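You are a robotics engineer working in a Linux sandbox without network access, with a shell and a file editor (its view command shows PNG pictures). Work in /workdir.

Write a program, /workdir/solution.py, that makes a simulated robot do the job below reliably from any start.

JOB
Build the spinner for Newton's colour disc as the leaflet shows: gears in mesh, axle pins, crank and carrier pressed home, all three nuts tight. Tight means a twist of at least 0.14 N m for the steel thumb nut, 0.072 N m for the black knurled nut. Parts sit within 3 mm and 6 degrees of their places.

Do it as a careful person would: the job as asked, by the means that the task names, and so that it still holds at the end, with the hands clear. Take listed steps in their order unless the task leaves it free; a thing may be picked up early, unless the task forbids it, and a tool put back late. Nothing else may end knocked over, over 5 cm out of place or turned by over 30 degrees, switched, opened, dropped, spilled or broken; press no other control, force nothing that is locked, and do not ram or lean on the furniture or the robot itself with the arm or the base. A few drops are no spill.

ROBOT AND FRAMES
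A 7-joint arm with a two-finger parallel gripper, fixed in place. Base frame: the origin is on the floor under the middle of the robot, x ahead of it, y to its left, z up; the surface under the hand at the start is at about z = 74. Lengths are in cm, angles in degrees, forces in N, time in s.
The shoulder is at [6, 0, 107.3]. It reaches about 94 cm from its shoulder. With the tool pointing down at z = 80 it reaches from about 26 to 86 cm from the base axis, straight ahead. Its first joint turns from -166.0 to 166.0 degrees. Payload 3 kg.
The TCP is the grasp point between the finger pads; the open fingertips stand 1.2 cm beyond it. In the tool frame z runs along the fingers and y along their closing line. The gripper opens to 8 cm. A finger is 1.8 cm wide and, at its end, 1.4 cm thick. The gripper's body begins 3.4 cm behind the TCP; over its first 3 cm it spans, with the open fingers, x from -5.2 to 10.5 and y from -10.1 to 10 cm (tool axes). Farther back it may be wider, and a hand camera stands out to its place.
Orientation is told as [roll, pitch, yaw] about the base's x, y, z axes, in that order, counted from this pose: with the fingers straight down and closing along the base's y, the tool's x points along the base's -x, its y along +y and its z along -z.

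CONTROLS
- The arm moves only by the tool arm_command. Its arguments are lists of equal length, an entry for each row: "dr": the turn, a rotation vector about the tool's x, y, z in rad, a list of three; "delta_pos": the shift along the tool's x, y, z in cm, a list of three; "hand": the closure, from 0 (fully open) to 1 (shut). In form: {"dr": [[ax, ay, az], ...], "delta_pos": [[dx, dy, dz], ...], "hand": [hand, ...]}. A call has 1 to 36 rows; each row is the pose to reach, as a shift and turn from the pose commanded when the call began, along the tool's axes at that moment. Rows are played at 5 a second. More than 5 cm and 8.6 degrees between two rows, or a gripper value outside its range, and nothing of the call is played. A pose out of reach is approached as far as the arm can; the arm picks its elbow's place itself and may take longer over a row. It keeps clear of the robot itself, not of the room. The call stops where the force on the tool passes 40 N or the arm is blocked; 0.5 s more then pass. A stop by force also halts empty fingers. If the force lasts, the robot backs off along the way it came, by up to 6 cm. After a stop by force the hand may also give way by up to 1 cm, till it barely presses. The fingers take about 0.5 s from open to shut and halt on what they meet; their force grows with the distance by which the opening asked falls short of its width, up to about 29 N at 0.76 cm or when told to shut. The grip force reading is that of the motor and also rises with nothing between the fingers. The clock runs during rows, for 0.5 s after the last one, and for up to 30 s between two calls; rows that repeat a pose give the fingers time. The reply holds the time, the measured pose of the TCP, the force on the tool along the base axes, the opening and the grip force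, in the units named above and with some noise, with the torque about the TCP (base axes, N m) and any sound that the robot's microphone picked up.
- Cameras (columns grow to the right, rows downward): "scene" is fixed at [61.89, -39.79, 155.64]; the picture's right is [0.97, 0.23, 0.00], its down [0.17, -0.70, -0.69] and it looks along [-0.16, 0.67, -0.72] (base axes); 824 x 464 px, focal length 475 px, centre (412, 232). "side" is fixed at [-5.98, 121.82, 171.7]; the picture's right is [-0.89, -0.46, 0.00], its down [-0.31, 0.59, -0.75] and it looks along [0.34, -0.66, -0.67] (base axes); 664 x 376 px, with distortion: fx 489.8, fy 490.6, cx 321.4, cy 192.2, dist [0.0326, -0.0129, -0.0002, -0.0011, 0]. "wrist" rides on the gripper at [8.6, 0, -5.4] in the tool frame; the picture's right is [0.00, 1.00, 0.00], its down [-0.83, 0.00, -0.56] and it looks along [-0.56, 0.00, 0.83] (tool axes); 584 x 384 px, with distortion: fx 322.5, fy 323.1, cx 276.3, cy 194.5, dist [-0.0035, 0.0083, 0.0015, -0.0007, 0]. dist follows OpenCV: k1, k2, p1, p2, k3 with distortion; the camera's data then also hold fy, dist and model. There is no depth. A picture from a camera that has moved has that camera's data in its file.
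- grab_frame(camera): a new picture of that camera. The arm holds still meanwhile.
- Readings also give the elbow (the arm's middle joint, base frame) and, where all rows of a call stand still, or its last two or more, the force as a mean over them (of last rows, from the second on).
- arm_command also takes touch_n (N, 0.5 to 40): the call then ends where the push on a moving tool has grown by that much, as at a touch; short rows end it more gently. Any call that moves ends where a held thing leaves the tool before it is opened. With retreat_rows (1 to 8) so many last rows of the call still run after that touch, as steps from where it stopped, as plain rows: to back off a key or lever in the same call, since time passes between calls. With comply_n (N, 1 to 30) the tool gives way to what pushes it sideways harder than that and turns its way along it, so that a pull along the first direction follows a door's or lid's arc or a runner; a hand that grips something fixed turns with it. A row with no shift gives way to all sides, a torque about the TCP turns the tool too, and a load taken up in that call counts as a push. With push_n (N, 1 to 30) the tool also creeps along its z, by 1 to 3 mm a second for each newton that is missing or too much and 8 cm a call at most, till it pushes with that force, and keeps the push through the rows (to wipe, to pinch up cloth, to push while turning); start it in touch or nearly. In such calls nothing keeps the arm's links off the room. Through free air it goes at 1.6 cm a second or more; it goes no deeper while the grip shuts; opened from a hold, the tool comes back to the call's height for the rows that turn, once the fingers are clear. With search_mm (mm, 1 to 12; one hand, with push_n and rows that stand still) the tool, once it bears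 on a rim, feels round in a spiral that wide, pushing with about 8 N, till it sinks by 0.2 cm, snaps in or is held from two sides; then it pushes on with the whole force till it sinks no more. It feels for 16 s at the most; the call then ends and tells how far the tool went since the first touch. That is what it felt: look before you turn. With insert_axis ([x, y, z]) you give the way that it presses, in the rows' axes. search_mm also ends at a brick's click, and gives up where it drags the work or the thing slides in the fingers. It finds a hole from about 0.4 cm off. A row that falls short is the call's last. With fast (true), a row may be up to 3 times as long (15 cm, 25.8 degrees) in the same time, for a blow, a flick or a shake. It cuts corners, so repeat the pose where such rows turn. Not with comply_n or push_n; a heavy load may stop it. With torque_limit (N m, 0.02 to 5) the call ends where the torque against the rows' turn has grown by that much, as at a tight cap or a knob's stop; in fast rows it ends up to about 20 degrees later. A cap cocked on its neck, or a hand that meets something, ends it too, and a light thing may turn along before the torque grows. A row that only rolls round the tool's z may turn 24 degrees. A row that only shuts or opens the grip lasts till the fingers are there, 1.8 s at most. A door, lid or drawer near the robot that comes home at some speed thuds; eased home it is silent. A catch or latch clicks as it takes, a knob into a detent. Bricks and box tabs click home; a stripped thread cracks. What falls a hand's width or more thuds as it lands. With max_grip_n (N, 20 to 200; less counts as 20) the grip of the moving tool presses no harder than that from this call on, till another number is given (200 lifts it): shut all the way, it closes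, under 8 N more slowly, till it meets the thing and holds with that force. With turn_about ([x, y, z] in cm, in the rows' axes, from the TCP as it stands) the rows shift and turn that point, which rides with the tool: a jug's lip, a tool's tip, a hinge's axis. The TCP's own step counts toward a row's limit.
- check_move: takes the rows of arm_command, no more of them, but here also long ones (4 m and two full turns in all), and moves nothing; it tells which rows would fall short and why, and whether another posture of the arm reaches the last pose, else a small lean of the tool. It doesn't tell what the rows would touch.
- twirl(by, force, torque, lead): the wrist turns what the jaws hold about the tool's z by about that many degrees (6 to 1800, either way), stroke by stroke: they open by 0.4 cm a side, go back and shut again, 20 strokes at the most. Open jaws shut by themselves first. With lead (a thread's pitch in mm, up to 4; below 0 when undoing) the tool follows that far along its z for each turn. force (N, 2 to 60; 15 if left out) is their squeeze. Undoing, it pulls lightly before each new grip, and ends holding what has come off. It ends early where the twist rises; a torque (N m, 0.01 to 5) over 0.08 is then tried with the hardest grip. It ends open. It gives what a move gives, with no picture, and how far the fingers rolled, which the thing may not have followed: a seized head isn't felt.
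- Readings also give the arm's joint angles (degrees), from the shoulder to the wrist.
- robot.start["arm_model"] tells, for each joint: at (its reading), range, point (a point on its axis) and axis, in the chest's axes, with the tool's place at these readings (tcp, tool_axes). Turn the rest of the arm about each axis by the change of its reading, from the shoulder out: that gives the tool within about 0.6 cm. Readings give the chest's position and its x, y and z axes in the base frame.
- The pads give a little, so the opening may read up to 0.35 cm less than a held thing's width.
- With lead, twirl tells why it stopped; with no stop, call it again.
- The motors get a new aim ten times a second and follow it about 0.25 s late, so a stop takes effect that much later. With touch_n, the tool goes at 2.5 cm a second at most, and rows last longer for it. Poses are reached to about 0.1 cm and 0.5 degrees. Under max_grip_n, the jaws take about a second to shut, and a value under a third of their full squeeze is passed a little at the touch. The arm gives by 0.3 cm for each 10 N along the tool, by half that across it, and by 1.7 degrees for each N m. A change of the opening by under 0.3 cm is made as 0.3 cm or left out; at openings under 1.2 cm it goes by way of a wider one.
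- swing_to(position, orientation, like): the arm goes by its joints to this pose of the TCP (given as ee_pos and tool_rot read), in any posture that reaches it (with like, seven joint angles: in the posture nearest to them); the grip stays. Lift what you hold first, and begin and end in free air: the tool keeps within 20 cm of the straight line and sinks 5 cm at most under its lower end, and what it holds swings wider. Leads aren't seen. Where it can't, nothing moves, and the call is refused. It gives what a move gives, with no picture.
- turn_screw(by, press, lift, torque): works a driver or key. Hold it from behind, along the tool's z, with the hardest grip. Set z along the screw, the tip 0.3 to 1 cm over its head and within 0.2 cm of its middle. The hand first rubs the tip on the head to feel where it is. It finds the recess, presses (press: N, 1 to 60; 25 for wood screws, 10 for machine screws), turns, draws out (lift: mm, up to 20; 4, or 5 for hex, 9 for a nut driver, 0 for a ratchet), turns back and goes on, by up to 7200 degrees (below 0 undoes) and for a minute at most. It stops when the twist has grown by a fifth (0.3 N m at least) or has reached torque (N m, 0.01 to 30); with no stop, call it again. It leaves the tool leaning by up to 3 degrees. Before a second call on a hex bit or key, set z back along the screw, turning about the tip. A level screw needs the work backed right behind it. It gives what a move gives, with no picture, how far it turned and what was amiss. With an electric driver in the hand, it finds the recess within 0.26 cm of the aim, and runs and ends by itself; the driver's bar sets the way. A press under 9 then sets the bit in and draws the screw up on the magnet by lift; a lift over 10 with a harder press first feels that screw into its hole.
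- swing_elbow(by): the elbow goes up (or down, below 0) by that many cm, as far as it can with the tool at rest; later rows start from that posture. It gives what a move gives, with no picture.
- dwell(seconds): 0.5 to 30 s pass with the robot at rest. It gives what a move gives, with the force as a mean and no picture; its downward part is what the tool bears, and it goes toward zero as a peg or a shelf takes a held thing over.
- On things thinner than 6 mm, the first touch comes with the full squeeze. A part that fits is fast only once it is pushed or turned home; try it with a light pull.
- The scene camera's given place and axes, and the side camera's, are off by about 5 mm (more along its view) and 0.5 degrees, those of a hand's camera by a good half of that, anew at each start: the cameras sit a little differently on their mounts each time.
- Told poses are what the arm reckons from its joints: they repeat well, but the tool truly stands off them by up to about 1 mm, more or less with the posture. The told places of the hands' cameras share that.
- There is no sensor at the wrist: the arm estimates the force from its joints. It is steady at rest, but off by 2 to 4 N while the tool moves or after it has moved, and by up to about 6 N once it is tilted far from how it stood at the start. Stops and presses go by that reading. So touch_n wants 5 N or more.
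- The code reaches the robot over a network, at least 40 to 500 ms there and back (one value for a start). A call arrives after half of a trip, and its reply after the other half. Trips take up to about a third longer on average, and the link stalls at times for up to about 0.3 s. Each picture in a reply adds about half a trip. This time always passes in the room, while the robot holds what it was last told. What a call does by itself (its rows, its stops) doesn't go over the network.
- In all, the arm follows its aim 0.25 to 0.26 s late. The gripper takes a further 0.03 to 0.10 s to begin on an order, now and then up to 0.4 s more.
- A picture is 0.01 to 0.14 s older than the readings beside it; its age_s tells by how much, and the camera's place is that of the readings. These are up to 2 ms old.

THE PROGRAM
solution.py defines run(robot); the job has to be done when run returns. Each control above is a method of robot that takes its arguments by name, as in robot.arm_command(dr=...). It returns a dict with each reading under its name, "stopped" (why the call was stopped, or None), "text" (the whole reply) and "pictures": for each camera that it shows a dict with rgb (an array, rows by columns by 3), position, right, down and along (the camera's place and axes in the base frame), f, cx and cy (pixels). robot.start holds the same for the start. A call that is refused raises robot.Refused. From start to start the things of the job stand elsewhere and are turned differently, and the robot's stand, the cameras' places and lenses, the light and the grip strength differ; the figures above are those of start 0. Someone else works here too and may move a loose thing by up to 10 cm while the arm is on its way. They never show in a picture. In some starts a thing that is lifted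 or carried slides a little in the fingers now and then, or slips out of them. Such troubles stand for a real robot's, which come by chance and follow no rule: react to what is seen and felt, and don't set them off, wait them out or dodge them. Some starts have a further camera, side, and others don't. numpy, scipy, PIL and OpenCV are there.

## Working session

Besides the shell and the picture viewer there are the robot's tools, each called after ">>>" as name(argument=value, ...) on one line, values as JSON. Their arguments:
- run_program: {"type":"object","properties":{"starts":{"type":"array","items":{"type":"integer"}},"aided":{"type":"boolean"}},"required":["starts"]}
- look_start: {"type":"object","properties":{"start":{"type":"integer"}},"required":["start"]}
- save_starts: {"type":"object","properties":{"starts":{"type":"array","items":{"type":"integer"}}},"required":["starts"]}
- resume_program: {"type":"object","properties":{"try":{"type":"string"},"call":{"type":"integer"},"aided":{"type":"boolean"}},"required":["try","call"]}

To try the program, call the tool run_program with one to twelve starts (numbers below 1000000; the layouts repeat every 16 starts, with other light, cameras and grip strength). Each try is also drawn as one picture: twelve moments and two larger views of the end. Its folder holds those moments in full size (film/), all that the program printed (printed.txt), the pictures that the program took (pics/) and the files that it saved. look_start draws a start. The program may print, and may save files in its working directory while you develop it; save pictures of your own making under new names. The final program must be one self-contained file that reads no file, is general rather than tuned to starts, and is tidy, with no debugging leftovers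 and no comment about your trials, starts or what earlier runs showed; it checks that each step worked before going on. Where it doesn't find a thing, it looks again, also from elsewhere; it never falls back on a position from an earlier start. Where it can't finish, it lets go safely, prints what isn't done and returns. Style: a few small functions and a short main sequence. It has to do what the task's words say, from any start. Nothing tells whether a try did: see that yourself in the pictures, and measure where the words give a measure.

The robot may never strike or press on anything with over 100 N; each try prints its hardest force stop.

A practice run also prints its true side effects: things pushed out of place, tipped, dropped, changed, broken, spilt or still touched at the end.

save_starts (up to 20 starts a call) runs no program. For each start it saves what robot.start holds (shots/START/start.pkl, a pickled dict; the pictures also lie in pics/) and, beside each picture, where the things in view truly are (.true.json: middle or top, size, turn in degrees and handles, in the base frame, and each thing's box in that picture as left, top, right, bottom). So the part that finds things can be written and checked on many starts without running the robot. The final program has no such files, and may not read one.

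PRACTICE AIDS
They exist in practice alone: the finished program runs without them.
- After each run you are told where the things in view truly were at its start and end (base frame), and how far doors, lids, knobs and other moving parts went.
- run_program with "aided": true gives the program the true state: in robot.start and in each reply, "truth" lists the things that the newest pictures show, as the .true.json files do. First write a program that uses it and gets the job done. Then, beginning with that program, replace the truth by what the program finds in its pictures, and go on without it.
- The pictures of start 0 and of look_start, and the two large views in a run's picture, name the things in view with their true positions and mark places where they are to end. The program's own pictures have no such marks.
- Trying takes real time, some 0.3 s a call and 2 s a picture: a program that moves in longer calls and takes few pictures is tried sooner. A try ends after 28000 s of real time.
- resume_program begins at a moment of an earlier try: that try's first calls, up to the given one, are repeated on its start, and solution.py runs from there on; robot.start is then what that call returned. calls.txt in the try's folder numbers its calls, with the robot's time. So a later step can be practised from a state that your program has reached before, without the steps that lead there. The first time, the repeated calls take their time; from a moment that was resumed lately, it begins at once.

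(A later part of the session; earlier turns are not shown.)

```bash
cd /workdir && sed -n 1,420p src/d_job.py
```

```text
# ---------------------------------------------------------------- knowing where things are

LOOK_Z = TABLE_Z + 15.5     # the empty hand clears everything here
CARRY_Z = TABLE_Z + 20.0    # and here a held part does
FOUND = 0.36                # the score from which a face counts as seen where it is expected
SPOTTED = 0.48              # and where it is not
TRACKED = 0.45              # the share of a plate's outline from which it counts as seen


@dataclass
class Hold:
    """How a part sits in the fingers: ahead of the TCP and to its left, below it, and turned against the hand."""
    part: Part
    offset: np.ndarray
    below: float
    turn: float


class Bench:
    """What is known of the bench: the places of the plates and where each part is."""

    def __init__(self, robot):
        self.robot, self.arm = robot, Arm(robot)
        self.places = {}    # of the plates
        self.slid = {}      # how far the robot has slid each plate
        self.strays = {}    # place and height of the parts that are neither at home nor fitted
        self.fitted = []
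        self.hold = None
        self.lost_at = None  # where a part last left the fingers
        self.aside = 0.0    # how far to the left of the TCP the fingers meet
        self.mesh = 0.0     # the turn at which the next gear meshes

    def spot(self, plate, x, y):
        return np.r_[at(self.places[plate], [x, y, 0])[:2], self.places[plate][2]]

    def seat_of(self, part):
        return self.spot(BASE, part.seat[0], 0), BASE_Z + part.seat[1]

    def where(self, part):
        if part in self.fitted:
            return self.seat_of(part)
        return self.strays.get(part) or (self.spot(part.board, *part.home), BOARD_Z)

    def floor_at(self, place):
        return max([TABLE_Z] + [plate.z for plate in PLATES if not plate.gap(self.places[plate], place[:2])])

    def bodies(self, without=None):
        """The studs and the parts, as points on their cylinders."""
        found = solids(STUDS, self.places[BASE], BASE_Z)
        return found + [body for part in PARTS if part is not without for body in solids(part.bulk, *self.where(part))]

    def patches(self, plate):
        """What a plate looks like from above, with the parts that are on it."""
        patches = list(plate.patches)
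        for part in PARTS:
            if part in self.fitted and plate is BASE or part not in [*self.fitted, *self.strays] and plate is part.board:
                x, y = (part.seat[0], 0) if plate is BASE else part.home
                patches += [(x + dx, y, radius, MOTLEY if radius > 4 else part.face.colour) for dx, radius, _, _ in part.bulk]
        return patches

    def best_pose(self, poses, opening, without=None):
        """Of these poses (TCP, yaw, lean), the one that leaves the hand the most room without much turning."""
        arm, bodies = self.arm, np.vstack(self.bodies(without))
        tops = np.vstack([at(self.places[plate], plate.top, plate.z) for plate in PLATES])

        def merit(pose):
            tcp, yaw, lean = pose
            points = np.vstack([bodies, tops[np.linalg.norm((tops - tcp)[:, :2], axis=1) > 4]])
            points = np.vstack([points[np.linalg.norm(points - tcp, axis=1) < 20], tcp - 50 * UP])
            room = clearance(points, tcp, tool_axes(yaw, lean), opening)
            turn = arm.unwound(yaw, tcp) - arm.bearing(tcp) - np.mean(WRIST_TURNS)
            return 40 * min(room, 0.5) + 4 * min(room, 1.3) - abs(turn) / 100
        return max((pose for pose in poses if arm.turns_to(pose[1], pose[0])), key=merit)

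    def best_yaw(self, tcp, yaws, opening, without=None):
        return self.best_pose([(tcp, yaw, 0) for yaw in yaws], opening, without)[1]


def look_at(arm, place, z=LOOK_Z, yaw=None):
    """A picture with the open hand over a place, or as near to it as the arm reaches."""
    bearing = arm.bearing(place)
    spot = arm.shoulder[:2] + np.clip(arm.distance(place), 36, REACH) * heading(bearing)[:2]
    arm.open_to(8)
    arm.hop(np.r_[spot, z], bearing if yaw is None else yaw, 0)
    return arm.look()


def overview(arm, bearing, distance=64):
    """A picture from high up of the table round a spot."""
    return look_at(arm, arm.shoulder + min(distance - 22, 60) * heading(bearing), TABLE_Z + 36)


def survey(bench):
    """Finds the base and both boards, looking round from the bearing at which the fixed camera shows the base."""
    arm, best = bench.arm, {plate: (None, 0.0, None) for plate in PLATES}
    scene = View(bench.robot.start["pictures"]["scene"])
    first = arm.bearing(spot_plate(scene, BASE, BASE.patches, arm.shoulder, 110)[0])
    for turn in (30, 0, -30, -60, 60, 90, -90):
        view = overview(arm, np.clip(first + turn, -150, 150))
        for plate in PLATES:
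            place, score = spot_plate(view, plate, bench.patches(plate), arm.shoulder + 65 * heading(arm.yaw), 45)
            if score > best[plate][1]:
                best[plate] = (place, score, view)
        apart = min(np.linalg.norm((best[a][0] - best[b][0])[:2]) for a, b in itertools.combinations(PLATES, 2))
        if turn < 0 and apart > 15 and min(score for _, score, _ in best.values()) > 0.55:
            break
    else:
        raise Trouble("the base and the two boards were not all found")
    bench.places = {plate: find_plate(view, plate, place, 2, 5)[0] for plate, (place, _, view) in best.items()}
    LOG("survey", turn, *[f"{bench.places[n]} {s:.2f}" for n, (p, s, _) in best.items()])


def calibrate(bench):
    """Learns how the hand camera sits on its mount from turning and shifting it over the base."""
    arm = bench.arm
    for _ in range(3):
        place = bench.places[BASE]
        bearing = arm.bearing(place)
        views = [look_at(arm, place + aside * heading(bearing + 90), LOOK_Z + rise, bearing + turn)
                 for turn, aside, rise in ((-70, 0, 8), (-70, -5, 0), (20, 6, 0), (20, -6, 0), (110, 5, 0), (170, 0, 0), (110, 0, 8))]
        mount, place, error = fit_mount(views, find_plate(views[0], BASE, place, 3, 6)[0])
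        shares = [find_plate(view, BASE, place, 0, 0)[1] for view in views]
        LOG("mount", mount[:3], np.degrees(mount[3:]), place, error, np.array(shares))
        if error < 0.3 and min(shares) > TRACKED:
            arm.mount, bench.places[BASE] = mount, place
            return
        seek_plate(bench, BASE)
    raise Trouble("the hand camera could not be calibrated on the base")


def track(bench, plate, view):
    """Brings a plate's place up to date from a view; tells whether it is still about there."""
    view = view.behind(bench.bodies())
    place, share = find_plate(view, plate, bench.places[plate], 0, 0)
    if share < 0.85:
        place, share = max((place, share), find_plate(view, plate, bench.places[plate], 2, 3), key=lambda fit: fit[1])
    LOG("   ", plate.name, place - bench.places[plate], f"{share:.2f} of {view.share(plate.face.outline, place, plate.z):.2f}")
    if share > TRACKED:
        bench.places[plate] = place
    return share > TRACKED


def seek_plate(bench, plate):
    """Finds a plate that has been moved."""
    arm, old = bench.arm, bench.places[plate]
    for turn in (0, 15, -15):
        view = overview(arm, arm.bearing(old) + turn, arm.distance(old))
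        place, score = spot_plate(view, plate, bench.patches(plate), old, 34, old[2] + np.arange(-44, 45, 4))
        bench.places[plate] = place
        bench.places[plate], share = find_plate(view.behind(bench.bodies()), plate, place, 3, 5)
        LOG("  SEEK", plate.name, bench.places[plate], bench.places[plate] - old, score, share)
        if share > TRACKED:
            return
    raise Trouble(f"the {plate.name} was not found again")


def best_match(bench, part, view, centre):
    """The likeliest face, height and place of a part round a centre in a view, and the score."""
    view = view.behind(bench.bodies(part))
    poses = [(part.face, floor - part.bulk[0][2], floor) for floor in (TABLE_Z, BOARD_Z, BASE_Z)]
    best = (part.face, 0.0, centre, 0.0)
    for face, z, floor in poses + [(LYING, TABLE_Z, TABLE_Z)] * (part is DISC_SPINDLE):
        yaws = np.arange(0, face.period or 1, 6 if face.period > 30 else 3)
        place, score = match_face(view, face, z, centre, 14, yaws)
        if score > best[3] and bench.floor_at(place) == floor:
            best = (face, z, place, score)
    return best


def seek_part(bench, part):
    """Searches the table round the place where a part was last known to be."""
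    arm = bench.arm
    last = np.r_[(bench.where(part)[0] if bench.lost_at is None else bench.lost_at)[:2], 0]
    spots = [last] + [last + 17 * heading(arm.bearing(last) + angle) for angle in (180, 120, 60, 0, -60, -120)]
    for turn, spot in itertools.product((0, 90), spots):
        view = look_at(arm, spot - 4 * heading(arm.bearing(spot) + turn), CARRY_Z, arm.bearing(spot) + turn)
        face, z, place, score = best_match(bench, part, view, spot)
        LOG("  SEARCH", part.name, spot[:2], "lying" if face is LYING else "upright", z, place, score)
        if score > SPOTTED - 0.1:
            view = look_at(arm, place, LOOK_Z + 2, arm.yaw)
            place, score = match_face(view, face, z, place, 1.5, yaws_of(face, place[2], 15))
            LOG("    again", place, score)
            if score > SPOTTED:
                bench.lost_at, bench.strays[part] = None, (place, z)
                return stand_up(bench, part, place) if face is LYING else None
    raise Trouble(f"the {part.name} was not found")


# ---------------------------------------------------------------- gripping

def take(arm, tcp, yaw, width, slack=1.2, lean=0):
    """Comes down round a thing of a known width and grips it."""
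    arm.open_to(width + slack)
    arm.hop(tcp + 4 * UP, yaw, lean)
    if not arm.move(tcp, step=0.5, touch_n=10):
        LOG("  BUMP", arm.position - tcp, arm.force, SAID(arm))
        raise Mishap("the hand met something on its way down")
    arm.settle(0.06)
    arm.grip(0)
    if not arm.holds(width):
        LOG("  MISS", arm.opening, SAID(arm))
        raise Mishap("the fingers missed their hold")


def release(arm, width):
    """Opens the fingers and draws them up."""
    arm.ease()
    arm.grip(width)
    arm.move(arm.aim + 4 * UP, step=1.5)
    arm.open_to(8)
    arm.hop(np.r_[arm.aim[:2], max(LOOK_Z, arm.aim[2] + 5)])


def lower(arm, goal):
    """Lowers the hand until it bears on something; gives how far it then is above the goal."""
    arm.move(np.r_[arm.aim[:2], goal[2] - 0.5], step=0.25, touch_n=7)
    LOG("  lower", arm.position - goal, arm.force, SAID(arm))
    return arm.position[2] - goal[2]


def feel_round(arm, width=3):
    arm.push(12, [arm.pose] * 4, search_mm=width)
    LOG("  search", arm.force, SAID(arm))


def wiggle(arm, angle):
    arm.push(6, [arm.pose + [0, 0, 0, angle * np.sin(a), 0] for a in np.linspace(0, 2 * np.pi, 17)])
    LOG("  wiggle", arm.force, SAID(arm))


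def stand_up(bench, part, place):
    """Lays the fallen spindle on the base, takes it there with the hand leaning, and leans over to stand it in its hole."""
    arm, lean = bench.arm, 45.0
    tcp = np.r_[place[:2], TABLE_Z + FINGERTIP + 0.12]
    yaw = bench.best_yaw(tcp, place[2] + np.array([0, 180]), 3, part)
    take(arm, tcp, yaw, part.width, 2.2)
    tcp, along, _ = bench.best_pose([(np.r_[bench.spot(BASE, x, 0)[:2], BASE_Z + 1.62] + 0.4 * heading(a), a, lean) for x in (0, -6, 6)
                                     for a in arm.bearing(bench.places[BASE]) + np.arange(100, 181, 10)], 3, part)
    LOG("  lay", tcp, along - arm.bearing(tcp), arm.opening)
    arm.hop(tcp + 2 * UP, along + yaw - place[2], height=CARRY_Z)
    lower(arm, tcp - 0.1 * UP)
    release(arm, 3)
    arm.look()
    take(arm, tcp, along, part.width, 2.2, lean)
    foot = at((*tcp[:2], along), lying_point(-1.7, bench.aside), BASE_Z)
    foot = (foot - np.r_[tcp[:2], arm.position[2]]) @ tool_axes(along, lean)
    LOG("  leaned grip", arm.position - tcp, arm.opening, arm.force, foot, arm.reply["joint angles"])
    del bench.strays[part]
    hole, lean = np.r_[bench.where(part)[0][:2], BOARD_Z - 1.7], lean - 90 - LYING_TILT
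    goal, yaw, _ = bench.best_pose([(hole - tool_axes(a, lean) @ foot, a, lean) for a in arm.bearing(hole) + np.arange(-60, 61, 10)], 2, part)
    arm.hop(goal + 4 * UP, yaw, lean, height=CARRY_Z + 4)
    LOG("  over hole", yaw - arm.bearing(hole), arm.position - goal, arm.opening, arm.reply["joint angles"])
    arm.move(goal + 2.1 * UP, step=0.5, touch_n=8)
    arm.settle()
    arm.look()
    if lower(arm, goal) > 1.0:
        feel_round(arm, 6)
    arm.look()
    release(arm, 2)


# ---------------------------------------------------------------- sliding the base and the boards

def slide(bench, plate, way):
    """Slides a plate over the table by its nearest stud or peg, with the fingers closing along the way."""
    arm = bench.arm
    x, y, width, z = min(plate.handles, key=lambda handle: arm.distance(bench.spot(plate, *handle[:2])))
    tcp = np.r_[bench.spot(plate, x, y)[:2], plate.z + z]
    yaw = bench.best_yaw(tcp, np.degrees(np.arctan2(way[1], way[0])) + np.array([90, -90]), width + 2)
    if not track(bench, plate, look_at(arm, tcp, LOOK_Z, yaw)):
        return seek_plate(bench, plate)
    before = bench.places[plate]
    tcp[:2] = bench.spot(plate, x, y)[:2]
    take(arm, tcp, yaw, width, 2.0)
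    arm.move(tcp + [*way, 0], step=0.5)
    LOG("  slid", plate.name, way, arm.position - tcp, arm.force, arm.opening, SAID(arm))
    bench.places[plate] = before + (arm.position - tcp) * [1, 1, 0]
    release(arm, width + 2)
    seek_plate(bench, plate)
    bench.slid[plate] = bench.slid.get(plate, 0) + (bench.places[plate] - before)[:2]


def bring_near(bench, plate, spots):
    """Slides a plate by the shortest free way until these spots (x, y) on it are within reach."""
    arm = bench.arm

    def farthest(way):
        return max(arm.distance(bench.spot(plate, *spot)[:2] + way) for spot in spots)

    def free(way):
        others = [at(bench.places[other], other.top) for other in PLATES if other is not plate]
        points = np.vstack(others + [at(place, ring(2, 0)[:, :3]) for place, _ in bench.strays.values()])[:, :2]
        return all(plate.gap(bench.places[plate] + [*(way * part), 0], points) > 0.8 * part for part in (0.5, 1))
    for _ in range(4):
        if farthest(0) <= REACH:
            return
        inward = arm.bearing(bench.places[plate]) + 180
        ways = (length * heading(inward + turn)[:2] for length in np.arange(1.5, 22, 0.5) for turn in (0, 15, -15, 30, -30, 45, -45, 60, -60))
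        way = next((way for way in ways if farthest(way) < REACH - 1.5 and free(way)), None)
        if way is None:
            break
        slide(bench, plate, way)
    raise Trouble(f"the {plate.name} could not be brought within reach")


def put_back(bench):
    for plate in (GEAR_BOARD, NUT_BOARD):
        for _ in range(3):
            if np.linalg.norm(bench.slid.get(plate, 0)) > 3:
                slide(bench, plate, -bench.slid[plate])


# ---------------------------------------------------------------- fetching a part

def grip_yaws(part, yaw):
    """The hand's yaws at which a part that is turned so can be gripped."""
    return yaw + np.arange(0, 360, {BRIDGE: 180, CRANK: 180, BLUE_GEAR: 30, YELLOW_GEAR: 30}.get(part, 15))


def locate(bench, part):
    """Looks at a loose part from above, and searches for it if need be; gives its exact place and height."""
    arm = bench.arm
    for attempt in range(6):
        at_home = part not in bench.strays
        if at_home and arm.distance(bench.where(part)[0]) > REACH:
            bring_near(bench, part.board, [p.home for p in PARTS if p.board is part.board and p not in bench.fitted])
        place, z = bench.where(part)
        yaw = bench.best_yaw(np.r_[place[:2], z + part.grip_z], grip_yaws(part, place[2]), part.width + 1.2, part)
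        view = look_at(arm, place, max(LOOK_Z, z + 11), yaw + 90 * (attempt % 2) * np.sign(wrap(arm.bearing(place) + 44 - yaw)))
        if at_home and not track(bench, part.board, view):
            seek_plate(bench, part.board)
            continue
        found, score = find_face(view, part.face, z, bench.where(part)[0], 1.2)
        LOG(" ", part.name, "seen", found - bench.where(part)[0], f"{score:.2f} yaw {arm.yaw - arm.bearing(place):.0f}")
        if score > FOUND:
            return found if part.face.period else np.r_[found[:2], place[2]], z
        if attempt % 2:
            seek_part(bench, part)
    raise Trouble(f"the {part.name} was not found")


def take_stock(bench):
    """Looks over both boards, and finds the parts that are missing from them."""
    for board in (NUT_BOARD, GEAR_BOARD):
        view = look_at(bench.arm, bench.spot(board, 0, -8), CARRY_Z + 2)
        if not track(bench, board, view):
            seek_plate(bench, board)
        for part in PARTS:
            place, z = bench.where(part)
            if part.board is board and part.home[1] < 0 and bench.arm.distance(place) < REACH:
                score = match_face(view, part.face, z, place, 0.4, yaws_of(part.face, place[2], 15))[1]
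                LOG("  stock", part.name, score)
                if score < 0.25:
                    locate(bench, part)


def mesh_yaw(bench, part):
    """The turn at which a gear's tooth points into a gap of the pinion that it is to mesh with."""
    mate, face = MATES[part]
    view = look_at(bench.arm, bench.seat_of(mate)[0], LOOK_Z, bench.arm.yaw)
    seat, z = bench.seat_of(mate)
    found, score = find_face(view, face, z, seat, 0.4)
    LOG("  mate", found[:2] - seat[:2], wrap(found[2] - seat[2] + 15, 30), score)
    return -wrap(found[2] - seat[2] + 15, 30) * 12 / 28


def pick(bench, part):
    arm = bench.arm
    if part in MATES:
        bench.mesh = mesh_yaw(bench, part)
    place, z = locate(bench, part)
    yaw = bench.best_yaw(np.r_[place[:2], z + part.grip_z], grip_yaws(part, place[2]), part.width + 1.2, part)
    tcp = np.r_[place[:2], z + part.grip_z] - bench.aside * heading(yaw + 90)
    take(arm, tcp, yaw, part.width)
    ahead = (place[:2] - arm.position[:2]) @ heading(yaw)[:2]
    bench.hold = Hold(part, np.array([ahead, bench.aside]), arm.position[2] - z, place[2] - yaw)
    LOG("  grip", arm.opening, arm.force, bench.hold)
    if not arm.move(tcp + 2.2 * UP, step=0.6):
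        raise Mishap("the part could not be lifted: " + arm.reply["stopped"])


def held_at(arm, hold):
    """The place and height of a held part."""
    yaw = arm.reply["tool_rot"][2]
    return np.r_[arm.position[:2] + turned(hold.offset, yaw), yaw + hold.turn], arm.position[2] - hold.below


def check_hold(bench, view):
    """Sees how the part sits in the fingers by now; tells whether it could be made out."""
    arm, hold, part = bench.arm, bench.hold, bench.hold.part
    if not arm.holds(part.width):
        raise Mishap("the part has left the fingers")
    place, z = held_at(arm, hold)
    rise, found, score = find_rise(view, part.face, z, place, np.arange(0.15, -min(part.overlap, 3), -0.15), 2 * (part in MATES))
    shift = turned(found[:2] - place[:2], -arm.yaw)
    LOG("  in hand", shift + hold.offset * [0, 1], f"rise {rise:.2f} turn {found[2] - place[2] if part.face.period else 0:.2f} score {score:.2f} open {arm.opening}")
    if score < FOUND or part in PINS:
        return False
    hold.below -= rise
    hold.offset[1] += shift[1]
    hold.turn += found[2] - place[2] if part in MATES else 0
    bench.aside += (hold.offset[1] - bench.aside) / 3
    return True


def present(bench):
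    """Carries the held part to just over its seat; gives the TCP's place when it is home."""
    arm, hold, part = bench.arm, bench.hold, bench.hold.part
    for _ in range(3):
        seat, z = bench.seat_of(part)
        yaws = [seat[2] - hold.turn] if part is CRANK and arm.turns_to(seat[2] - hold.turn, seat) else grip_yaws(part, seat[2])
        yaw = bench.best_yaw(np.r_[seat[:2], z + hold.below], yaws, part.width + 1.2, part)
        arm.hop(np.r_[seat[:2], CARRY_Z], yaw, 0)
        view = arm.look()
        seen = check_hold(bench, view)
        if track(bench, BASE, view.behind(solids(part.bulk, *held_at(arm, hold)))):
            break
        seek_plate(bench, BASE)
```

```bash
cd /workdir && sed -n 420,540p src/d_job.py; echo ------; cat x5.py; echo ------; cat dv.py; echo -----; cat rs.py; echo ----
```

```text
        seek_plate(bench, BASE)
    seat, z = bench.seat_of(part)
    if part in MATES or part is BRIDGE:
        yaw += wrap(seat[2] + bench.mesh * (part in MATES) - yaw - hold.turn, part.face.period)
    goal = np.r_[seat[:2] - turned(hold.offset, yaw), z + hold.below]
    arm.hop(goal + (part.travel + 2.5) * UP, yaw)
    if arm.move(goal + (part.travel + (0.4 if seen else 1.5)) * UP, step=0.5, touch_n=8):
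        arm.settle()
    return goal


# ---------------------------------------------------------------- joining; each way tells whether the part was felt to go home

def slide_on(arm, part, goal):
    """Lowers a held part onto its seat, feeling for the way where it catches."""
    gap = lower(arm, goal)
    for attempt in range(4):
        if gap < 0.3:
            break
        if part in MATES and gap < 1.2 or part is BRIDGE and attempt % 2:
            wiggle(arm, 1.5 if part is BRIDGE else 7)
        else:
            feel_round(arm)
        gap = lower(arm, goal)
    if gap > part.travel - 0.5:
        raise Mishap("the part does not enter")
    return gap < 0.3 and arm.holds(part.width)


def press_on(arm, part, goal):
    """Enters a held part into a tight fit and presses it home."""
    if lower(arm, goal) > part.travel - 0.25:
        feel_round(arm)
    arm.push(30, [arm.pose] * 12)
    LOG("  press", arm.position - goal, arm.force, SAID(arm))
    return "snap" in arm.heard


def screw_on(arm, part, goal):
    lower(arm, goal)
    for _ in range(6):
        arm.read(arm.robot.twirl(by=1800, force=25, torque=0.19, lead=2.0))
        LOG("  twirl", arm.position - goal, arm.force, SAID(arm))
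        arm.aim_here()
        arm.open_to(arm.opening)
        if arm.reply["stopped"]:
            break
    arm.lean = 0
    return bool(arm.reply["stopped"])


def inspect(bench, part, felt_home):
    """Looks whether a part sits in its seat, and notes where it is."""
    view = bench.arm.look()
    bench.fitted.append(part)
    track(bench, BASE, view)
    seat, z = bench.seat_of(part)
    rise, found, score = find_rise(view, part.face, z, seat, np.arange(-0.15, min(part.travel + 0.3, 3), 0.15), 15 if part in (*MATES, DISC_SPINDLE) else 2)
    LOG("  seated", turned(found[:2] - seat[:2], -bench.arm.yaw), f"rise {rise:.2f} score {score:.2f}", felt_home)
    bench.strays.pop(part, None)
    if score > FOUND and rise > 0.3:
        bench.strays[part] = (found, z + rise)
    if part in bench.strays or not felt_home and score < 0.22:
        bench.fitted.remove(part)


def back_off(bench):
    """Gets the hand clear after a mishap, with the part if it still has it."""
    arm = bench.arm
    if bench.hold and arm.holds(bench.hold.part.width):
        arm.move(np.r_[arm.aim[:2], max(arm.aim[2], CARRY_Z)], step=1.0)
        return
    if bench.hold:
        bench.hold, bench.lost_at = None, arm.position
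    release(arm, min(arm.opening + 1.2, 8))


def fit(bench, part):
    """Fetches a part, joins it and checks that it sits in its seat."""
    join = press_on if part in (*PINS, CRANK, CARRIER) else screw_on if part in (*THUMB_NUTS, BLACK_NUT) else slide_on
    if not bench.hold:
        bring_near(bench, BASE, [(-STUD_X, 0), (STUD_X, 0)])
        pick(bench, part)
    felt_home = join(bench.arm, part, present(bench))
    bench.hold = None
    release(bench.arm, part.width + 1.2)
    inspect(bench, part, felt_home)
    if part not in bench.fitted:
        raise Mishap("the part is not in its seat")


def persist(step, bench, *what):
    """Does a step, and tries it anew after a mishap."""
    for _ in range(5):
        try:
            return step(bench, *what)
        except Mishap as mishap:
            LOG("  MISHAP", mishap, bench.arm.position, bench.arm.opening, SAID(bench.arm))
            last = mishap
            back_off(bench)
    raise Trouble(last)


def assemble(bench):
    for part in PARTS:
        if part not in bench.fitted:
            persist(fit, bench, part)
    persist(put_back, bench)


def run(robot):
    bench = Bench(robot)
    try:
        survey(bench)
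        calibrate(bench)
        persist(take_stock, bench)
        assemble(bench)
    except Trouble as trouble:
        LOG("NOT DONE", trouble)
        print("Not done:", trouble)
------

_B = []
_fit2, _screw = fit, screw_on
def fit(bench, part):
    _B[:] = [bench]
    return _fit2(bench, part)
def disc_ring(bench):
    v = bench.arm.look(); seat, z = bench.seat_of(DISC)
    a = np.radians(np.arange(360.))
    P = np.c_[seat[0] + 3.8*np.cos(a), seat[1] + 3.8*np.sin(a), np.full(360, z + 1.3)]
    px = v.pixels(P); c = v.colours(px[None])[0]
    ok = v.sees(px) & (np.ptp(c, axis=1) > 0.35 * c.max(1))
    return c / (c.sum(1, keepdims=True) + 1), ok
def disc_turn(ref, now):
    e = [np.mean(np.minimum(np.abs(np.roll(ref[0], k, 0) - now[0]).sum(1), 0.3)[np.roll(ref[1], k) & now[1]]) for k in range(360)]
    return int(wrap(np.nanargmin(e)))
def try_stroke(bench, ref, push, by=264, step=22):
    arm = bench.arm
    y0 = arm.bearing(arm.aim) + 180
    arm.grip(3.4); arm.follow([np.r_[arm.aim, y, 0] for y in np.linspace(arm.yaw, y0, 14)[1:]]); arm.settle(0.06); arm.grip(0)
    d0 = disc_turn(ref, disc_ring(bench)); z0 = arm.position[2]
    arm.push(push, [arm.pose] * 8)
    arm.push(push, [np.r_[arm.aim, y0 - a, 0] for a in np.arange(step, by + 1, step)])
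    f, tq, said = arm.force, arm.reply["wrist_torque"], SAID(arm)
    d1 = disc_turn(ref, disc_ring(bench))
    LOG(f"push {push}: hand {arm.yaw - y0:.0f} disc {d0} -> {d1} ({wrap(d1-d0+135)-135:.0f}) z {z0-BASE_Z:.2f} -> {arm.position[2]-BASE_Z:.2f}", f, tq, arm.opening, said)
    arm.ease()
_pick = pick
def pick(bench, part):
    if part is BLACK_NUT: _B.append(disc_ring(bench))
    return _pick(bench, part)
def screw_on(arm, part, goal):
    if part is not BLACK_NUT: return _screw(arm, part, goal)
    bench, ref = _B
    lower(arm, goal); MARK(bench, "on stud")
    arm.push(8, [np.r_[arm.aim, arm.yaw - a, 0] for a in np.arange(15, 91, 15)]); LOG("  first", arm.position - goal, arm.force, SAID(arm)); arm.ease()
    for push in (3, 10, 20, 30, 30, 30):
        try_stroke(bench, ref, push)
    return True
_seek = seek_part
def seek_part(bench, part):
    if bench.lost_at is not None:
        for turn in (0, 25, -25):
            look_at(bench.arm, bench.lost_at + 0.3 * turn * heading(bench.arm.bearing(bench.lost_at) + 90) - 8 * heading(bench.arm.bearing(bench.lost_at)), TABLE_Z + 30)
        raise Trouble("dropped " + part.name)
    return _seek(bench, part)
------
"""dev: loads the model + vision code"""
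import json,glob,cv2,numpy as np,pickle
src=''.join(open(f'/workdir/src/{n}.py').read() for n in ('a_model','b_vision','c_arm','d_job'))
def LOG(*a): print(*a)
exec(compile(src,'sol','exec'),globals())
np.set_printoptions(precision=2,suppress=True,linewidth=200)
from mont import mont
def pic(png):
    c=json.load(open(png.replace('.png','.json'))); c['rgb']=cv2.imread(png)[:,:,::-1].copy(); return c
def P(run,n,cam='wrist'): return glob.glob(f'/workdir/runs/{run}*/pics/{int(n):03d}_{cam}.png')[0]
def state(run,call=None):
    fs=sorted(glob.glob(f'/workdir/runs/{run}*/state_*.pkl'))
    return pickle.load(open(fs[0] if call is None else [f for f in fs if int(f[-8:-4])==call][0],'rb'))
def V(run,n,mount=None):
    return View(pic(P(run,n)),state(run)['arm']['mount'] if mount is None else mount)
def tcp_of(v):
    A=v.told_axes; C=np.array([[0,1,0],[-0.8315,0,-0.5556],[-0.5556,0,0.8315]]).T
    T=A@C.T; return v.told_origin-T@np.array([8.6,0,-5.4]),T
def draw(v,items,scale=2,gain=1.0):
    im=cv2.resize(np.clip(v.image[:,:,::-1]*gain,0,255).astype(np.uint8),None,fx=scale,fy=scale,interpolation=cv2.INTER_CUBIC)
    for pts,col in items:
        for u in v.pixels(pts):
            cv2.circle(im,(int(round((u[0]+.5)*scale-.5)),int(round((u[1]+.5)*scale-.5))),1,col,-1)
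    return im
-----
"""rs.py RUN CALL [extra.py]: builds a solution that resumes from a saved state"""
import sys,glob,base64,subprocess
run,call=sys.argv[1],int(sys.argv[2])
f=glob.glob(f'runs/{run}*/state_{call:04d}.pkl')[0]
blob=base64.b64encode(open(f,'rb').read()).decode()
body=open(sys.argv[3]).read() if len(sys.argv)>3 else '''
def go(bench):
    assemble(bench)
'''
open('/tmp/extra.py','w').write(body+f'''
def run(robot):
    bench = RESTORE(robot, "{blob}")
    try:
        go(bench)
    except Exception:
        import traceback; LOG(traceback.format_exc()[-900:]); LOG(SAID(bench.arm))
''')
subprocess.run('sh build.sh /tmp/extra.py',shell=True)
print(f.split('/')[1],call)
----
```

View /workdir/start0/pics/000_scene.png

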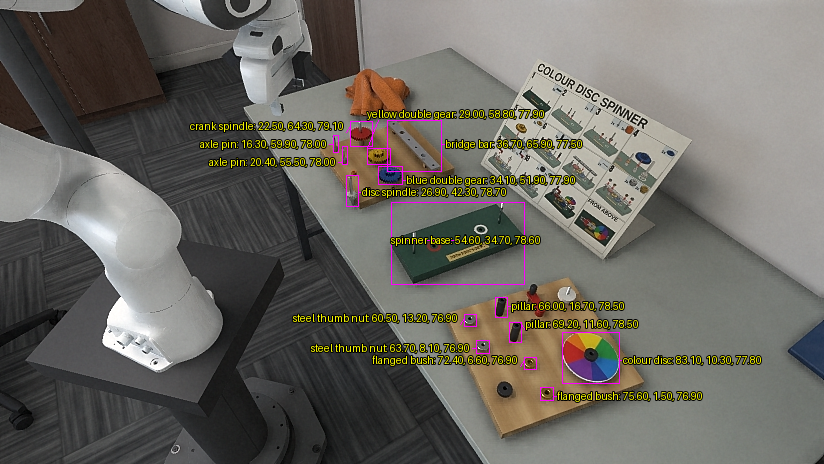

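```bash
cd /workdir && for d in runs/014_* runs/015_*; do echo -n "$d: "; awk '/^== /{name=$2 $3} /in hand/{for(i=1;i<=NF;i++) if($i=="rise") r=$(i+1); for(i=1;i<=NF;i++) if($i=="score") s=$(i+1); printf "%s %s(%s) ", substr(name,1,6), r, s} /MISHAP/{printf "[M] "}' $d/log.txt; echo; done
```

```text
runs/014_start11: axlepi -1.18(0.68) axlepi -1.17(0.54) discsp 0.01(0.36) 
runs/014_start12: [M] 
runs/014_start15: [M] [M] [M] [M] [M] 
runs/014_start2: axlepi -1.20(0.81) axlepi -1.32(0.59) discsp -0.07(0.35) 
runs/014_start8: axlepi -1.21(0.73) [M] 
runs/015_start16: axlepi -1.21(0.82) axlepi -1.22(0.67) discsp -0.02(0.49) spacer -0.02(0.62) bluege -0.82(0.30) yellow 0.01(0.42) cranks 0.03(0.62) pillar -0.01(0.75) pillar -0.05(0.86) bridge -0.11(0.46) [M] 
runs/015_start17: axlepi -1.26(0.59) axlepi -1.21(0.75) discsp -0.05(0.44) spacer -0.01(0.67) bluege -0.08(0.51) yellow -0.07(0.56) cranks -0.08(0.67) pillar 0.02(0.84) pillar 0.02(0.79) bridge -0.09(0.64) bush#2 -0.02(0.82) bush#2 -0.06(0.86) [M] bush#2 -0.07(0.84) thumbn 0.01(0.59) [M] 
runs/015_start18: axlepi -1.16(0.75) [M] axlepi -1.26(0.71) axlepi -1.08(0.63) [M] axlepi -1.26(0.63) discsp -0.03(0.33) spacer 0.07(0.63) bluege -0.57(0.56) yellow 0.00(0.44) [M] [M] [M] [M] [M] 
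runs/015_start19: axlepi -1.19(0.71) axlepi -1.20(0.70) discsp -0.81(0.23) spacer 0.03(0.61) bluege -0.73(0.21) yellow -0.07(0.45) cranks 0.03(0.49) pillar -0.05(0.78) pillar -0.07(0.77) bridge -0.03(0.60) [M] 
runs/015_start20: axlepi -1.15(0.87) axlepi -1.18(0.83) discsp 0.06(0.39) spacer -0.01(0.60) bluege -0.10(0.27) yellow -0.04(0.39) cranks 0.01(0.54) pillar 0.01(0.86) pillar -0.08(0.79) bridge -0.04(0.54) [M] 
runs/015_start21: [M] 
runs/015_start22: axlepi -1.06(0.72) [M] axlepi -1.20(0.68) [M] axlepi -1.31(0.52) axlepi -1.18(0.65) discsp 0.00(0.34) [M] 
runs/015_start23: axlepi -1.15(0.81) axlepi -1.06(0.62) discsp 0.05(0.25) spacer 0.07(0.65) bluege -1.00(0.23) yellow 0.05(0.23) cranks 0.15(0.32) pillar -0.01(0.70) pillar -0.04(0.55) bridge 0.04(0.61) [M] 
runs/015_start25: axlepi -1.04(0.64) axlepi -1.10(0.60) discsp -0.02(0.49) spacer 0.03(0.69) bluege 0.02(0.30) yellow 0.03(0.50) cranks 0.10(0.59) pillar -0.02(0.88) pillar -0.04(0.91) bridge 0.09(0.46) [M] 
runs/015_start26: axlepi -1.09(0.58) axlepi -1.03(0.55) discsp 0.03(0.29) spacer 0.07(0.70) bluege -0.00(0.36) yellow -0.02(0.28) cranks -0.03(0.48) pillar 0.01(0.15) pillar 0.01(0.17) [M] [M] [M] [M] [M] 
runs/015_start29: axlepi -1.19(0.74) axlepi -1.14(0.73) discsp -0.04(0.34) spacer 0.02(0.60) bluege 0.05(0.37) yellow 0.04(0.43) cranks 0.12(0.54) [M] pillar -0.03(0.74) pillar 0.01(0.85) [M] [M] [M] [M] [M] 
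runs/015_start30: axlepi -1.25(0.71) axlepi -1.20(0.80) discsp -0.06(0.32) spacer -0.03(0.67) bluege -0.09(0.44) yellow -0.01(0.51) cranks 0.02(0.54) pillar -0.12(0.73) pillar 0.02(0.77) bridge 0.02(0.55) [M] bridge 0.01(0.59) [M] bridge 0.04(0.55) [M] bridge -0.05(0.60) [M] bridge 0.01(0.62) [M] 
```

```bash
cd /workdir && for s in 014_start8 015_start21 015_start17 015_start22; do echo "--- $s"; grep -n -B4 -A1 "left the tool" runs/$s/log.txt | cut -c1-330 | tail -8; done; ls runs/015_start21; tail -5 runs/015_start21/calls.txt | cut -c1-300
```

```text
--- 014_start8
36-== axle pin #71 t=135.9
37-    gear board [-0.01 -0.01 -0.07] 0.99 of 0.31 
38-  axle pin seen [ 0.    0.04 -0.  ] 0.56 yaw 17
39-  grip 0.61 [0.  0.1 1.4] hold([0.01 0.  ],2.57,-135.0)
40:  MISHAP the arm was stopped on its way: stopped in row 15: the held thing left the tool; the commanded pose is now the measured one [51.01 50.87 94.06] 0.0 #79 t=151.7 heard: thud | stops so far: 1, the hardest at 40 N | stop 15: the held thing left the tool [meas]
41-== axle pin #82 t=155.9
--- 015_start21
19-== axle pin #24 t=51.0
20-    gear board [ 0.09 -0.01 -0.02] 1.00 of 0.29
21-  axle pin seen [-0.03  0.04  0.01] 0.51 yaw 47
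22-  grip 0.59 [-2.  -0.6 -0.1] hold([-0.02  0.  ],2.42,-165.0)
23:  MISHAP the arm was stopped on its way: stopped in row 16: the held thing left the tool; the commanded pose is now the measured one [48.4  52.24 94.1 ] 0.0 #35 t=68.5 heard: thud | stop 16: the held thing left the tool [meas]
24-== axle pin #38 t=72.4
--- 015_start17
162-== thumb nut #324 t=684.0
163-    nut board [-0.    0.02  0.03] 0.76 of 0.67
164-  thumb nut seen [-0.05  0.    0.  ] 0.88 yaw 43
165-  grip 2.13 [ 0.8 -1.3 -1.8] hold([0.04 0.11],1.48,-90.0)
166:  MISHAP the arm was stopped on its way: stopped in row 9: the held thing left the tool; the commanded pose is now the measured one [66.29 30.41 93.99] 0.0 #332 t=697.6 heard: thud | stop 9: the held thing left the tool [meas]
167-== thumb nut #335 t=701.2
--- 015_start22
75-== spacer #145 t=275.8
76-    gear board [ 0.02 -0.01  0.03] 0.97 of 0.42
77-  spacer seen [ 0.   -0.03  0.01] 0.84 yaw 44
78-  grip 1.23 [-0.2  0.5  0. ] hold([-0.04  0.  ],1.41,-165.0)
79:  MISHAP the arm was stopped on its way: stopped in row 8: the held thing left the tool; the commanded pose is now the measured one [18.99 56.57 93.96] 0.0 #156 t=296.4 heard: thud | stop 8: the held thing left the tool [meas]
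80-== spacer #159 t=301.1
calls.txt
film
film.png
log.txt
pics
printed.txt
solution.py
state_0024.pkl
state_0038.pkl
44 84.5 s grab_frame
45 86.7 s arm_command
46 86.8 s grab_frame
47 89.4 s arm_command
48 89.5 s grab_frame
```

```bash
cd /workdir && sed -n 18,62p runs/015_start22/log.txt | cut -c1-260; echo; grep -h "  press" runs/015_*/log.txt runs/014_*/log.txt | cut -c1-200
```

```text
  blue gear seen [-0.   -0.02 -0.  ] 0.64 yaw 37
  stock yellow gear 0.38
  stock crank spindle 0.32
== axle pin #26 t=61.4
    gear board [ 0.   -0.04  0.04] 0.99 of 0.31
  axle pin seen [0.01 0.02 0.  ] 0.51 yaw 40
  grip 0.59 [-1.9 -1.2 -0.8] hold([-0.01  0.  ],2.61,-165.0)
  in hand [-0.    0.03] rise -1.06 turn 0.00 score 0.72 open 0.59
    base [-0.01  0.    0.01] 0.95 of 0.79
  lower [-0.03 -0.02  1.46] [-1.  -0.1  0.4] #37 t=84.1 stop 9: touch
  search [-0.6  0.   1.3] #38 t=87.1 went: [0.01, -0.01, -0.95] | stop 4: it sank and bears again, or is held from two sides [meas]
  press [0.05 0.06 0.35] [-9.6 -9.8 31.2] #39 t=90.3 
    base [ 0.01 -0.    0.03] 0.95 of 0.81
  seated [ 0.   -0.01] rise 0.41 score 0.70 False
  MISHAP the part is not in its seat [42.47 52.23 89.3 ] 7.98 #44 t=96.6 
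== axle pin #47 t=101.4
  axle pin seen [0.02 0.01 0.01] 0.74 yaw 43
  grip 0.59 [-0.5  1.1  0.2] hold([0.03 0.  ],2.58,-330.0)
  in hand [ 0.   -0.01] rise -1.20 turn 0.00 score 0.68 open 0.59
    base [ 0.01  0.01 -0.06] 0.98 of 0.78
  lower [-0.04  0.03  0.9 ] [-1.  -0.2 -5.1] #64 t=127.9 stop 11: touch
  press [0.04 0.1  0.48] [ -7.8 -11.3  29.8] #65 t=131.2 
    base [-0.   -0.01  0.02] 0.94 of 0.80
  seated [ 0.   -0.01] rise 0.50 score 0.72 False
  MISHAP the part is not in its seat [42.56 52.24 89.17] 8.01 #70 t=137.9 
== axle pin #73 t=142.7
  axle pin seen [-0.    0.01  0.01] 0.75 yaw 43
  grip 0.59 [-1.1  0.2 -0.4] hold([-0.02  0.  ],2.56,-330.0)
  in hand [ 0.   -0.03] rise -1.31 turn 0.00 score 0.52 open 0.59
    base [ 0.   -0.01 -0.01] 0.95 of 0.77
  lower [-0.04  0.08  2.11] [-1.7  0.  -3.4] #90 t=168.5 stop 7: touch
  search [-2.3 -0.1 -0.7] #91 t=177.1 went: [0.0, -0.34, -0.14] | stop 4: it sank and bears again, or is held from two sides [meas]
  press [ 0.05 -0.03  1.19] [-6.3 -4.5 29.9] #92 t=180.3 heard: snap
    base [-0.02  0.01  0.05] 0.96 of 0.81
  seated [ 0. -0.] rise -0.11 score 0.67 True
== axle pin #97 t=186.4
    gear board [ 0.02  0.04 -0.04] 0.96 of 0.24
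  axle pin seen [-0.02  0.01 -0.  ] 0.47 yaw 80
  grip 0.59 [-0.6 -1.1  0.3] hold([-0.02  0.  ],2.55,-210.0)
  in hand [-0.    0.02] rise -1.18 turn 0.00 score 0.65 open 0.59
    base [-0.01  0.01 -0.06] 0.95 of 0.84
  lower [0.02 0.03 1.46] [-0.7 -0.4  0.3] #116 t=221.1 stop 10: touch
  search [0.  0.1 0.4] #117 t=224.3 went: [0.02, -0.01, -0.54] | stop 4: it sank and bears again, or is held from two sides [meas]
  press [ 0.04  0.01 -0.01] [ -8.4 -10.   29.3] #118 t=227.6 heard: snap
    base [ 0.02 -0.01  0.05] 0.97 of 0.85

  press [ 0.02  0.04 -0.04] [-6.6 -8.  28.2] #49 t=91.6 heard: snap
  press [0.04 0.01 0.  ] [-9.8 -7.2 30.7] #74 t=127.0 heard: snap
  press [ 0.13  0.14 -0.19] [-5.2 -6.9 28.9] #41 t=79.9 heard: snap
  press [ 0.18  0.07 -0.05] [ -7.  -11.3  29.6] #63 t=113.0 heard: snap
  press [-0.01  0.11  0.31] [-8.3 -6.3 28.1] #62 t=136.1 
  press [-0.    0.11 -0.13] [-12.8 -10.8  30.5] #83 t=169.7 heard: snap
  press [0.   0.11 0.28] [-10.3  -7.1  29.7] #108 t=210.9 
  press [-0.01  0.11 -0.17] [-12.1  -8.2  30.1] #132 t=247.8 heard: snap
  press [ 0.05  0.02 -0.01] [-10.5  -8.7  28.9] #40 t=78.2 heard: snap
  press [ 0.05  0.03 -0.04] [ -8.3 -10.   29.4] #62 t=111.9 heard: snap
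  press [ 0.09  0.03 -0.08] [-6.4 -5.5 28.7] #40 t=77.4 heard: snap
  press [ 0.15  0.1  -0.06] [-4.9 -6.7 31.8] #62 t=111.7 heard: snap
  press [0.05 0.06 0.35] [-9.6 -9.8 31.2] #39 t=90.3 
  press [0.04 0.1  0.48] [ -7.8 -11.3  29.8] #65 t=131.2 
  press [ 0.05 -0.03  1.19] [-6.3 -4.5 29.9] #92 t=180.3 heard: snap
  press [ 0.04  0.01 -0.01] [ -8.4 -10.   29.3] #118 t=227.6 heard: snap
  press [-0.08 -0.03 -0.06] [-7.8 -8.  30.5] #47 t=93.2 heard: snap
  press [-0.18 -0.07 -0.06] [ -4.3 -10.2  31.1] #71 t=136.4 heard: snap
  press [ 0.05  0.01 -0.07] [-10.1  -5.7  28.2] #60 t=116.2 heard: snap
  press [ 0.07  0.02 -0.05] [-11.2  -4.7  29.6] #83 t=152.4 heard: snap
  press [ 0.02  0.03 -0.05] [ -9.1 -11.5  30.9] #41 t=80.4 heard: snap
  press [ 0.05 -0.01 -0.06] [-10.2 -11.3  29.8] #68 t=122.2 heard: snap
  press [ 0.02  0.12 -0.02] [-13.7  -7.2  30.3] #64 t=148.1 heard: snap
  press [ 0.01  0.13 -0.06] [-3.3 -0.9  1.6] #86 t=189.3 heard: snap | stops so far: 1, the hardest at 50 N | stop 6: the force on the tool passed its limit at 50 N (the readings are from after the st
  press [ 0.09  0.05 -0.06] [-5.  -6.  27.8] #40 t=81.7 heard: snap
  press [ 0.05  0.02 -0.03] [-9.1 -8.6 31.1] #62 t=118.3 heard: snap
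  press [ 0.05  0.02 -0.08] [-8.6 -5.6 29.3] #93 t=177.2 heard: snap
  press [ 0.03 -0.03 -0.01] [-11.7  -8.5  29.4] #119 t=216.9 heard: snap
  press [ 0.11  0.03 -0.08] [-9.5 -8.3 30.7] #59 t=122.3 heard: snap
  press [ 0.08  0.08 -0.1 ] [-3.7 -6.1 29.1] #84 t=158.9 heard: snap
  press [ 0.15  0.   -0.02] [ 0.7 -1.6 -0.1] #67 t=132.0 heard: snap | stops so far: 1, the hardest at 40 N | stop 5: the force on the tool passed its limit at 40 N (the readings are from after the st
```

```bash
cd /workdir && ls runs/ | tr '\n' ' '; ls runs/011*; grep -n -A14 "== black nut" runs/011*/log.txt | cut -c1-330; grep -n -A8 "== thumb nut" runs/011*/log.txt | cut -c1-330 | head -24
```

```text
002_start0 004_start4 005_start4 006_start4 007_start3 008_start4 009_start4 010_start4 011_start4 012_start4 013_start11 013_start12 013_start15 013_start5 013_start8 014_start11 014_start12 014_start15 014_start2 014_start8 015_start16 015_start17 015_start18 015_start19 015_start20 015_start21 015_start22 015_start23 015_start25 015_start26 015_start29 015_start30 calls.txt
film
film.png
log.txt
pics
printed.txt
solution.py
state_0131.pkl
state_0155.pkl
state_0184.pkl
state_0215.pkl
state_0249.pkl
state_0273.pkl
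state_0297.pkl
state_0331.pkl
state_0363.pkl
state_0391.pkl
state_0416.pkl
state_0441.pkl
state_0470.pkl
state_0493.pkl
137:== black nut #493 t=1020.2
138-black nut seen [67.39  5.72  0.  ] [   1.08    0.33 -300.  ] 0.89 yaw 390 lean 0
139-  grip 2.48 [-0.3 -1.4 -0.2] hold(-0.01,1.57,-90.0)
140-  base [50.55 39.54 27.5 ] [-0.02 -0.01  0.03] 0.18 0.22
141-  in hand [-0.06  0.08] slide 0.0 turn 0.00 score 0.59 open 2.35
142-  lower [ 0.06 -0.01  0.75] [-0.9 -1.1  1.7] #513 t=1044.3 stop 8: touch
143-  twirl [0.15 0.03 0.67] [-1.2 -1.8  0.2] #514 t=1107.2 fingers rolled: 1040.0 | strokes: 7
144-  twirl [ 0.17 -0.02  0.64] [-0.9 -0.4 -0.5] #515 t=1168.8 fingers rolled: 900.0 | strokes: 6
145-  twirl [-0.    0.05  0.63] [-1.6 -0.8 -0.2] #516 t=1229.9 fingers rolled: 900.0 | strokes: 6
146-  twirl [-0.01 -0.05  0.66] [-0.7 -1.2 -0.2] #517 t=1291.0 fingers rolled: 900.0 | strokes: 6
147-  base [50.56 39.54 27.24] [ 0.    0.01 -0.26] 0.21 0.32
148-  seated [ 0.3 -0. ] 0.70
87:== thumb nut #363 t=522.7
88-thumb nut seen [59.12 18.17 -0.  ] [   0.3   -0.2 -300. ] 0.85 yaw 420 lean 0
89-  grip 1.97 [ 0.  -1.   0.6] hold(0.03,1.63,-120.0)
90-  base [50.65 39.62 27.29] [-0.02  0.03  0.14] 0.15 0.17
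91-  in hand [0.09 0.07] slide 0.1 turn 0.00 score 0.62 open 1.97
92-  lower [ 0.04 -0.03  1.22] [-1.6 -0.5  1.7] #383 t=547.1 stop 6: touch
93-  twirl [0.08 0.02 1.09] [-0.3  0.5  0.4] #384 t=607.8 fingers rolled: 1010.0 | strokes: 7
94-  twirl [0.11 0.02 0.82] [-0.4 -1.6  0.3] #385 t=676.9 fingers rolled: 1080.0 | strokes: 7
95-  twirl [ 0.09 -0.02  0.78] [ 0.2  0.1 -0.7] #386 t=711.2 fingers rolled: 294.0 | strokes: 4 | stopped: the twist at the wrist rose to the torque asked for
--
98:== thumb nut #391 t=715.9
99-thumb nut seen [62.41 13.19 -0.  ] [   0.59    0.01 -300.  ] 0.83 yaw 390 lean 0
100-  grip 2.11 [ 0.7 -0.6  0.9] hold(0.01,1.63,-90.0)
101-  base [50.73 39.6  27.09] [ 0.06 -0.01 -0.15] 0.42 0.40
102-  in hand [-0.    0.07] slide 0.0 turn 0.00 score 0.68 open 2.11
103-  lower [-0.01 -0.04  1.34] [-0.9 -0.6  1.7] #408 t=736.6 stop 4: touch
104-  twirl [ 0.02 -0.02  1.14] [ 0.3 -1.4  0.3] #409 t=796.5 fingers rolled: 980.0 | strokes: 6
105-  twirl [ 0.04 -0.06  0.97] [-0.9 -0.5  0. ] #410 t=856.2 fingers rolled: 900.0 | strokes: 6
106-  twirl [-0.14  0.11  0.89] [-1.3 -1.8  0.5] #411 t=912.1 fingers rolled: 544.0 | strokes: 6 | stopped: the twist at the wrist rose to the torque asked for
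```

```bash
cd /workdir && ls runs/011*/film runs/011*/pics | tail -32; cat runs/011*/printed.txt | tail -30 | cut -c1-250; ls runs/012*; cat runs/012*/log.txt | cut -c1-300 | tail -30
```

```text
440_wrist.json
440_wrist.png
442_wrist.json
442_wrist.png
454_wrist.json
454_wrist.png
468_wrist.json
468_wrist.png
470_wrist.json
470_wrist.png
482_wrist.json
482_wrist.png
493_wrist.json
493_wrist.png
496_wrist.json
496_wrist.png
506_wrist.json
506_wrist.png
523_wrist.json
523_wrist.png
525_wrist.json
525_wrist.png
537_wrist.json
537_wrist.png
547_wrist.json
547_wrist.png
549_wrist.json
549_wrist.png
561_wrist.json
561_wrist.png
579_wrist.json
579_wrist.png
calls.txt
film
film.png
log.txt
pics
printed.txt
solution.py
  drift [-10.96 -18.95  -4.26] [  0.14  -0.59 -33.1 ]
, line 441, in play
    self.read(self.robot.arm_command(
              ~~~~~~~~~~~~~~~~~~~~~~^
        dr=[Rotation.from_matrix(self.aim_axes.T @ axes).as_rotvec().tolist() for _, axes in poses],
        ^^^^^^^^^^^^^^^^^^^^^^^^^^^^^^^^^^^^^^^^^^^^^^^^^^^^^^^^^^^^^^^^^^^^^^^^^^^^^^^^^^^^^^^^^^^^
        delta_pos=[((position - self.aim) @ self.aim_axes).tolist() for position, _ in poses],
        ^^^^^^^^^^^^^^^^^^^^^^^^^^^^^^^^^^^^^^^^^^^^^^^^^^^^^^^^^^^^^^^^^^^^^^^^^^^^^^^^^^^^^^
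        hand=[self.hand] * len(poses), **options))
        ^^^^^^^^^^^^^^^^^^^^^^^^^^^^^^^^^^^^^^^^^
  File "solution.py", line 829, in call
    return f(**kw)
           ~~~~~~~~~~~~^^
Refused: row 1 steps farther than a row can; nothing moved

#497 t=727.7 stops so far: 1, the hardest at 146 N
```

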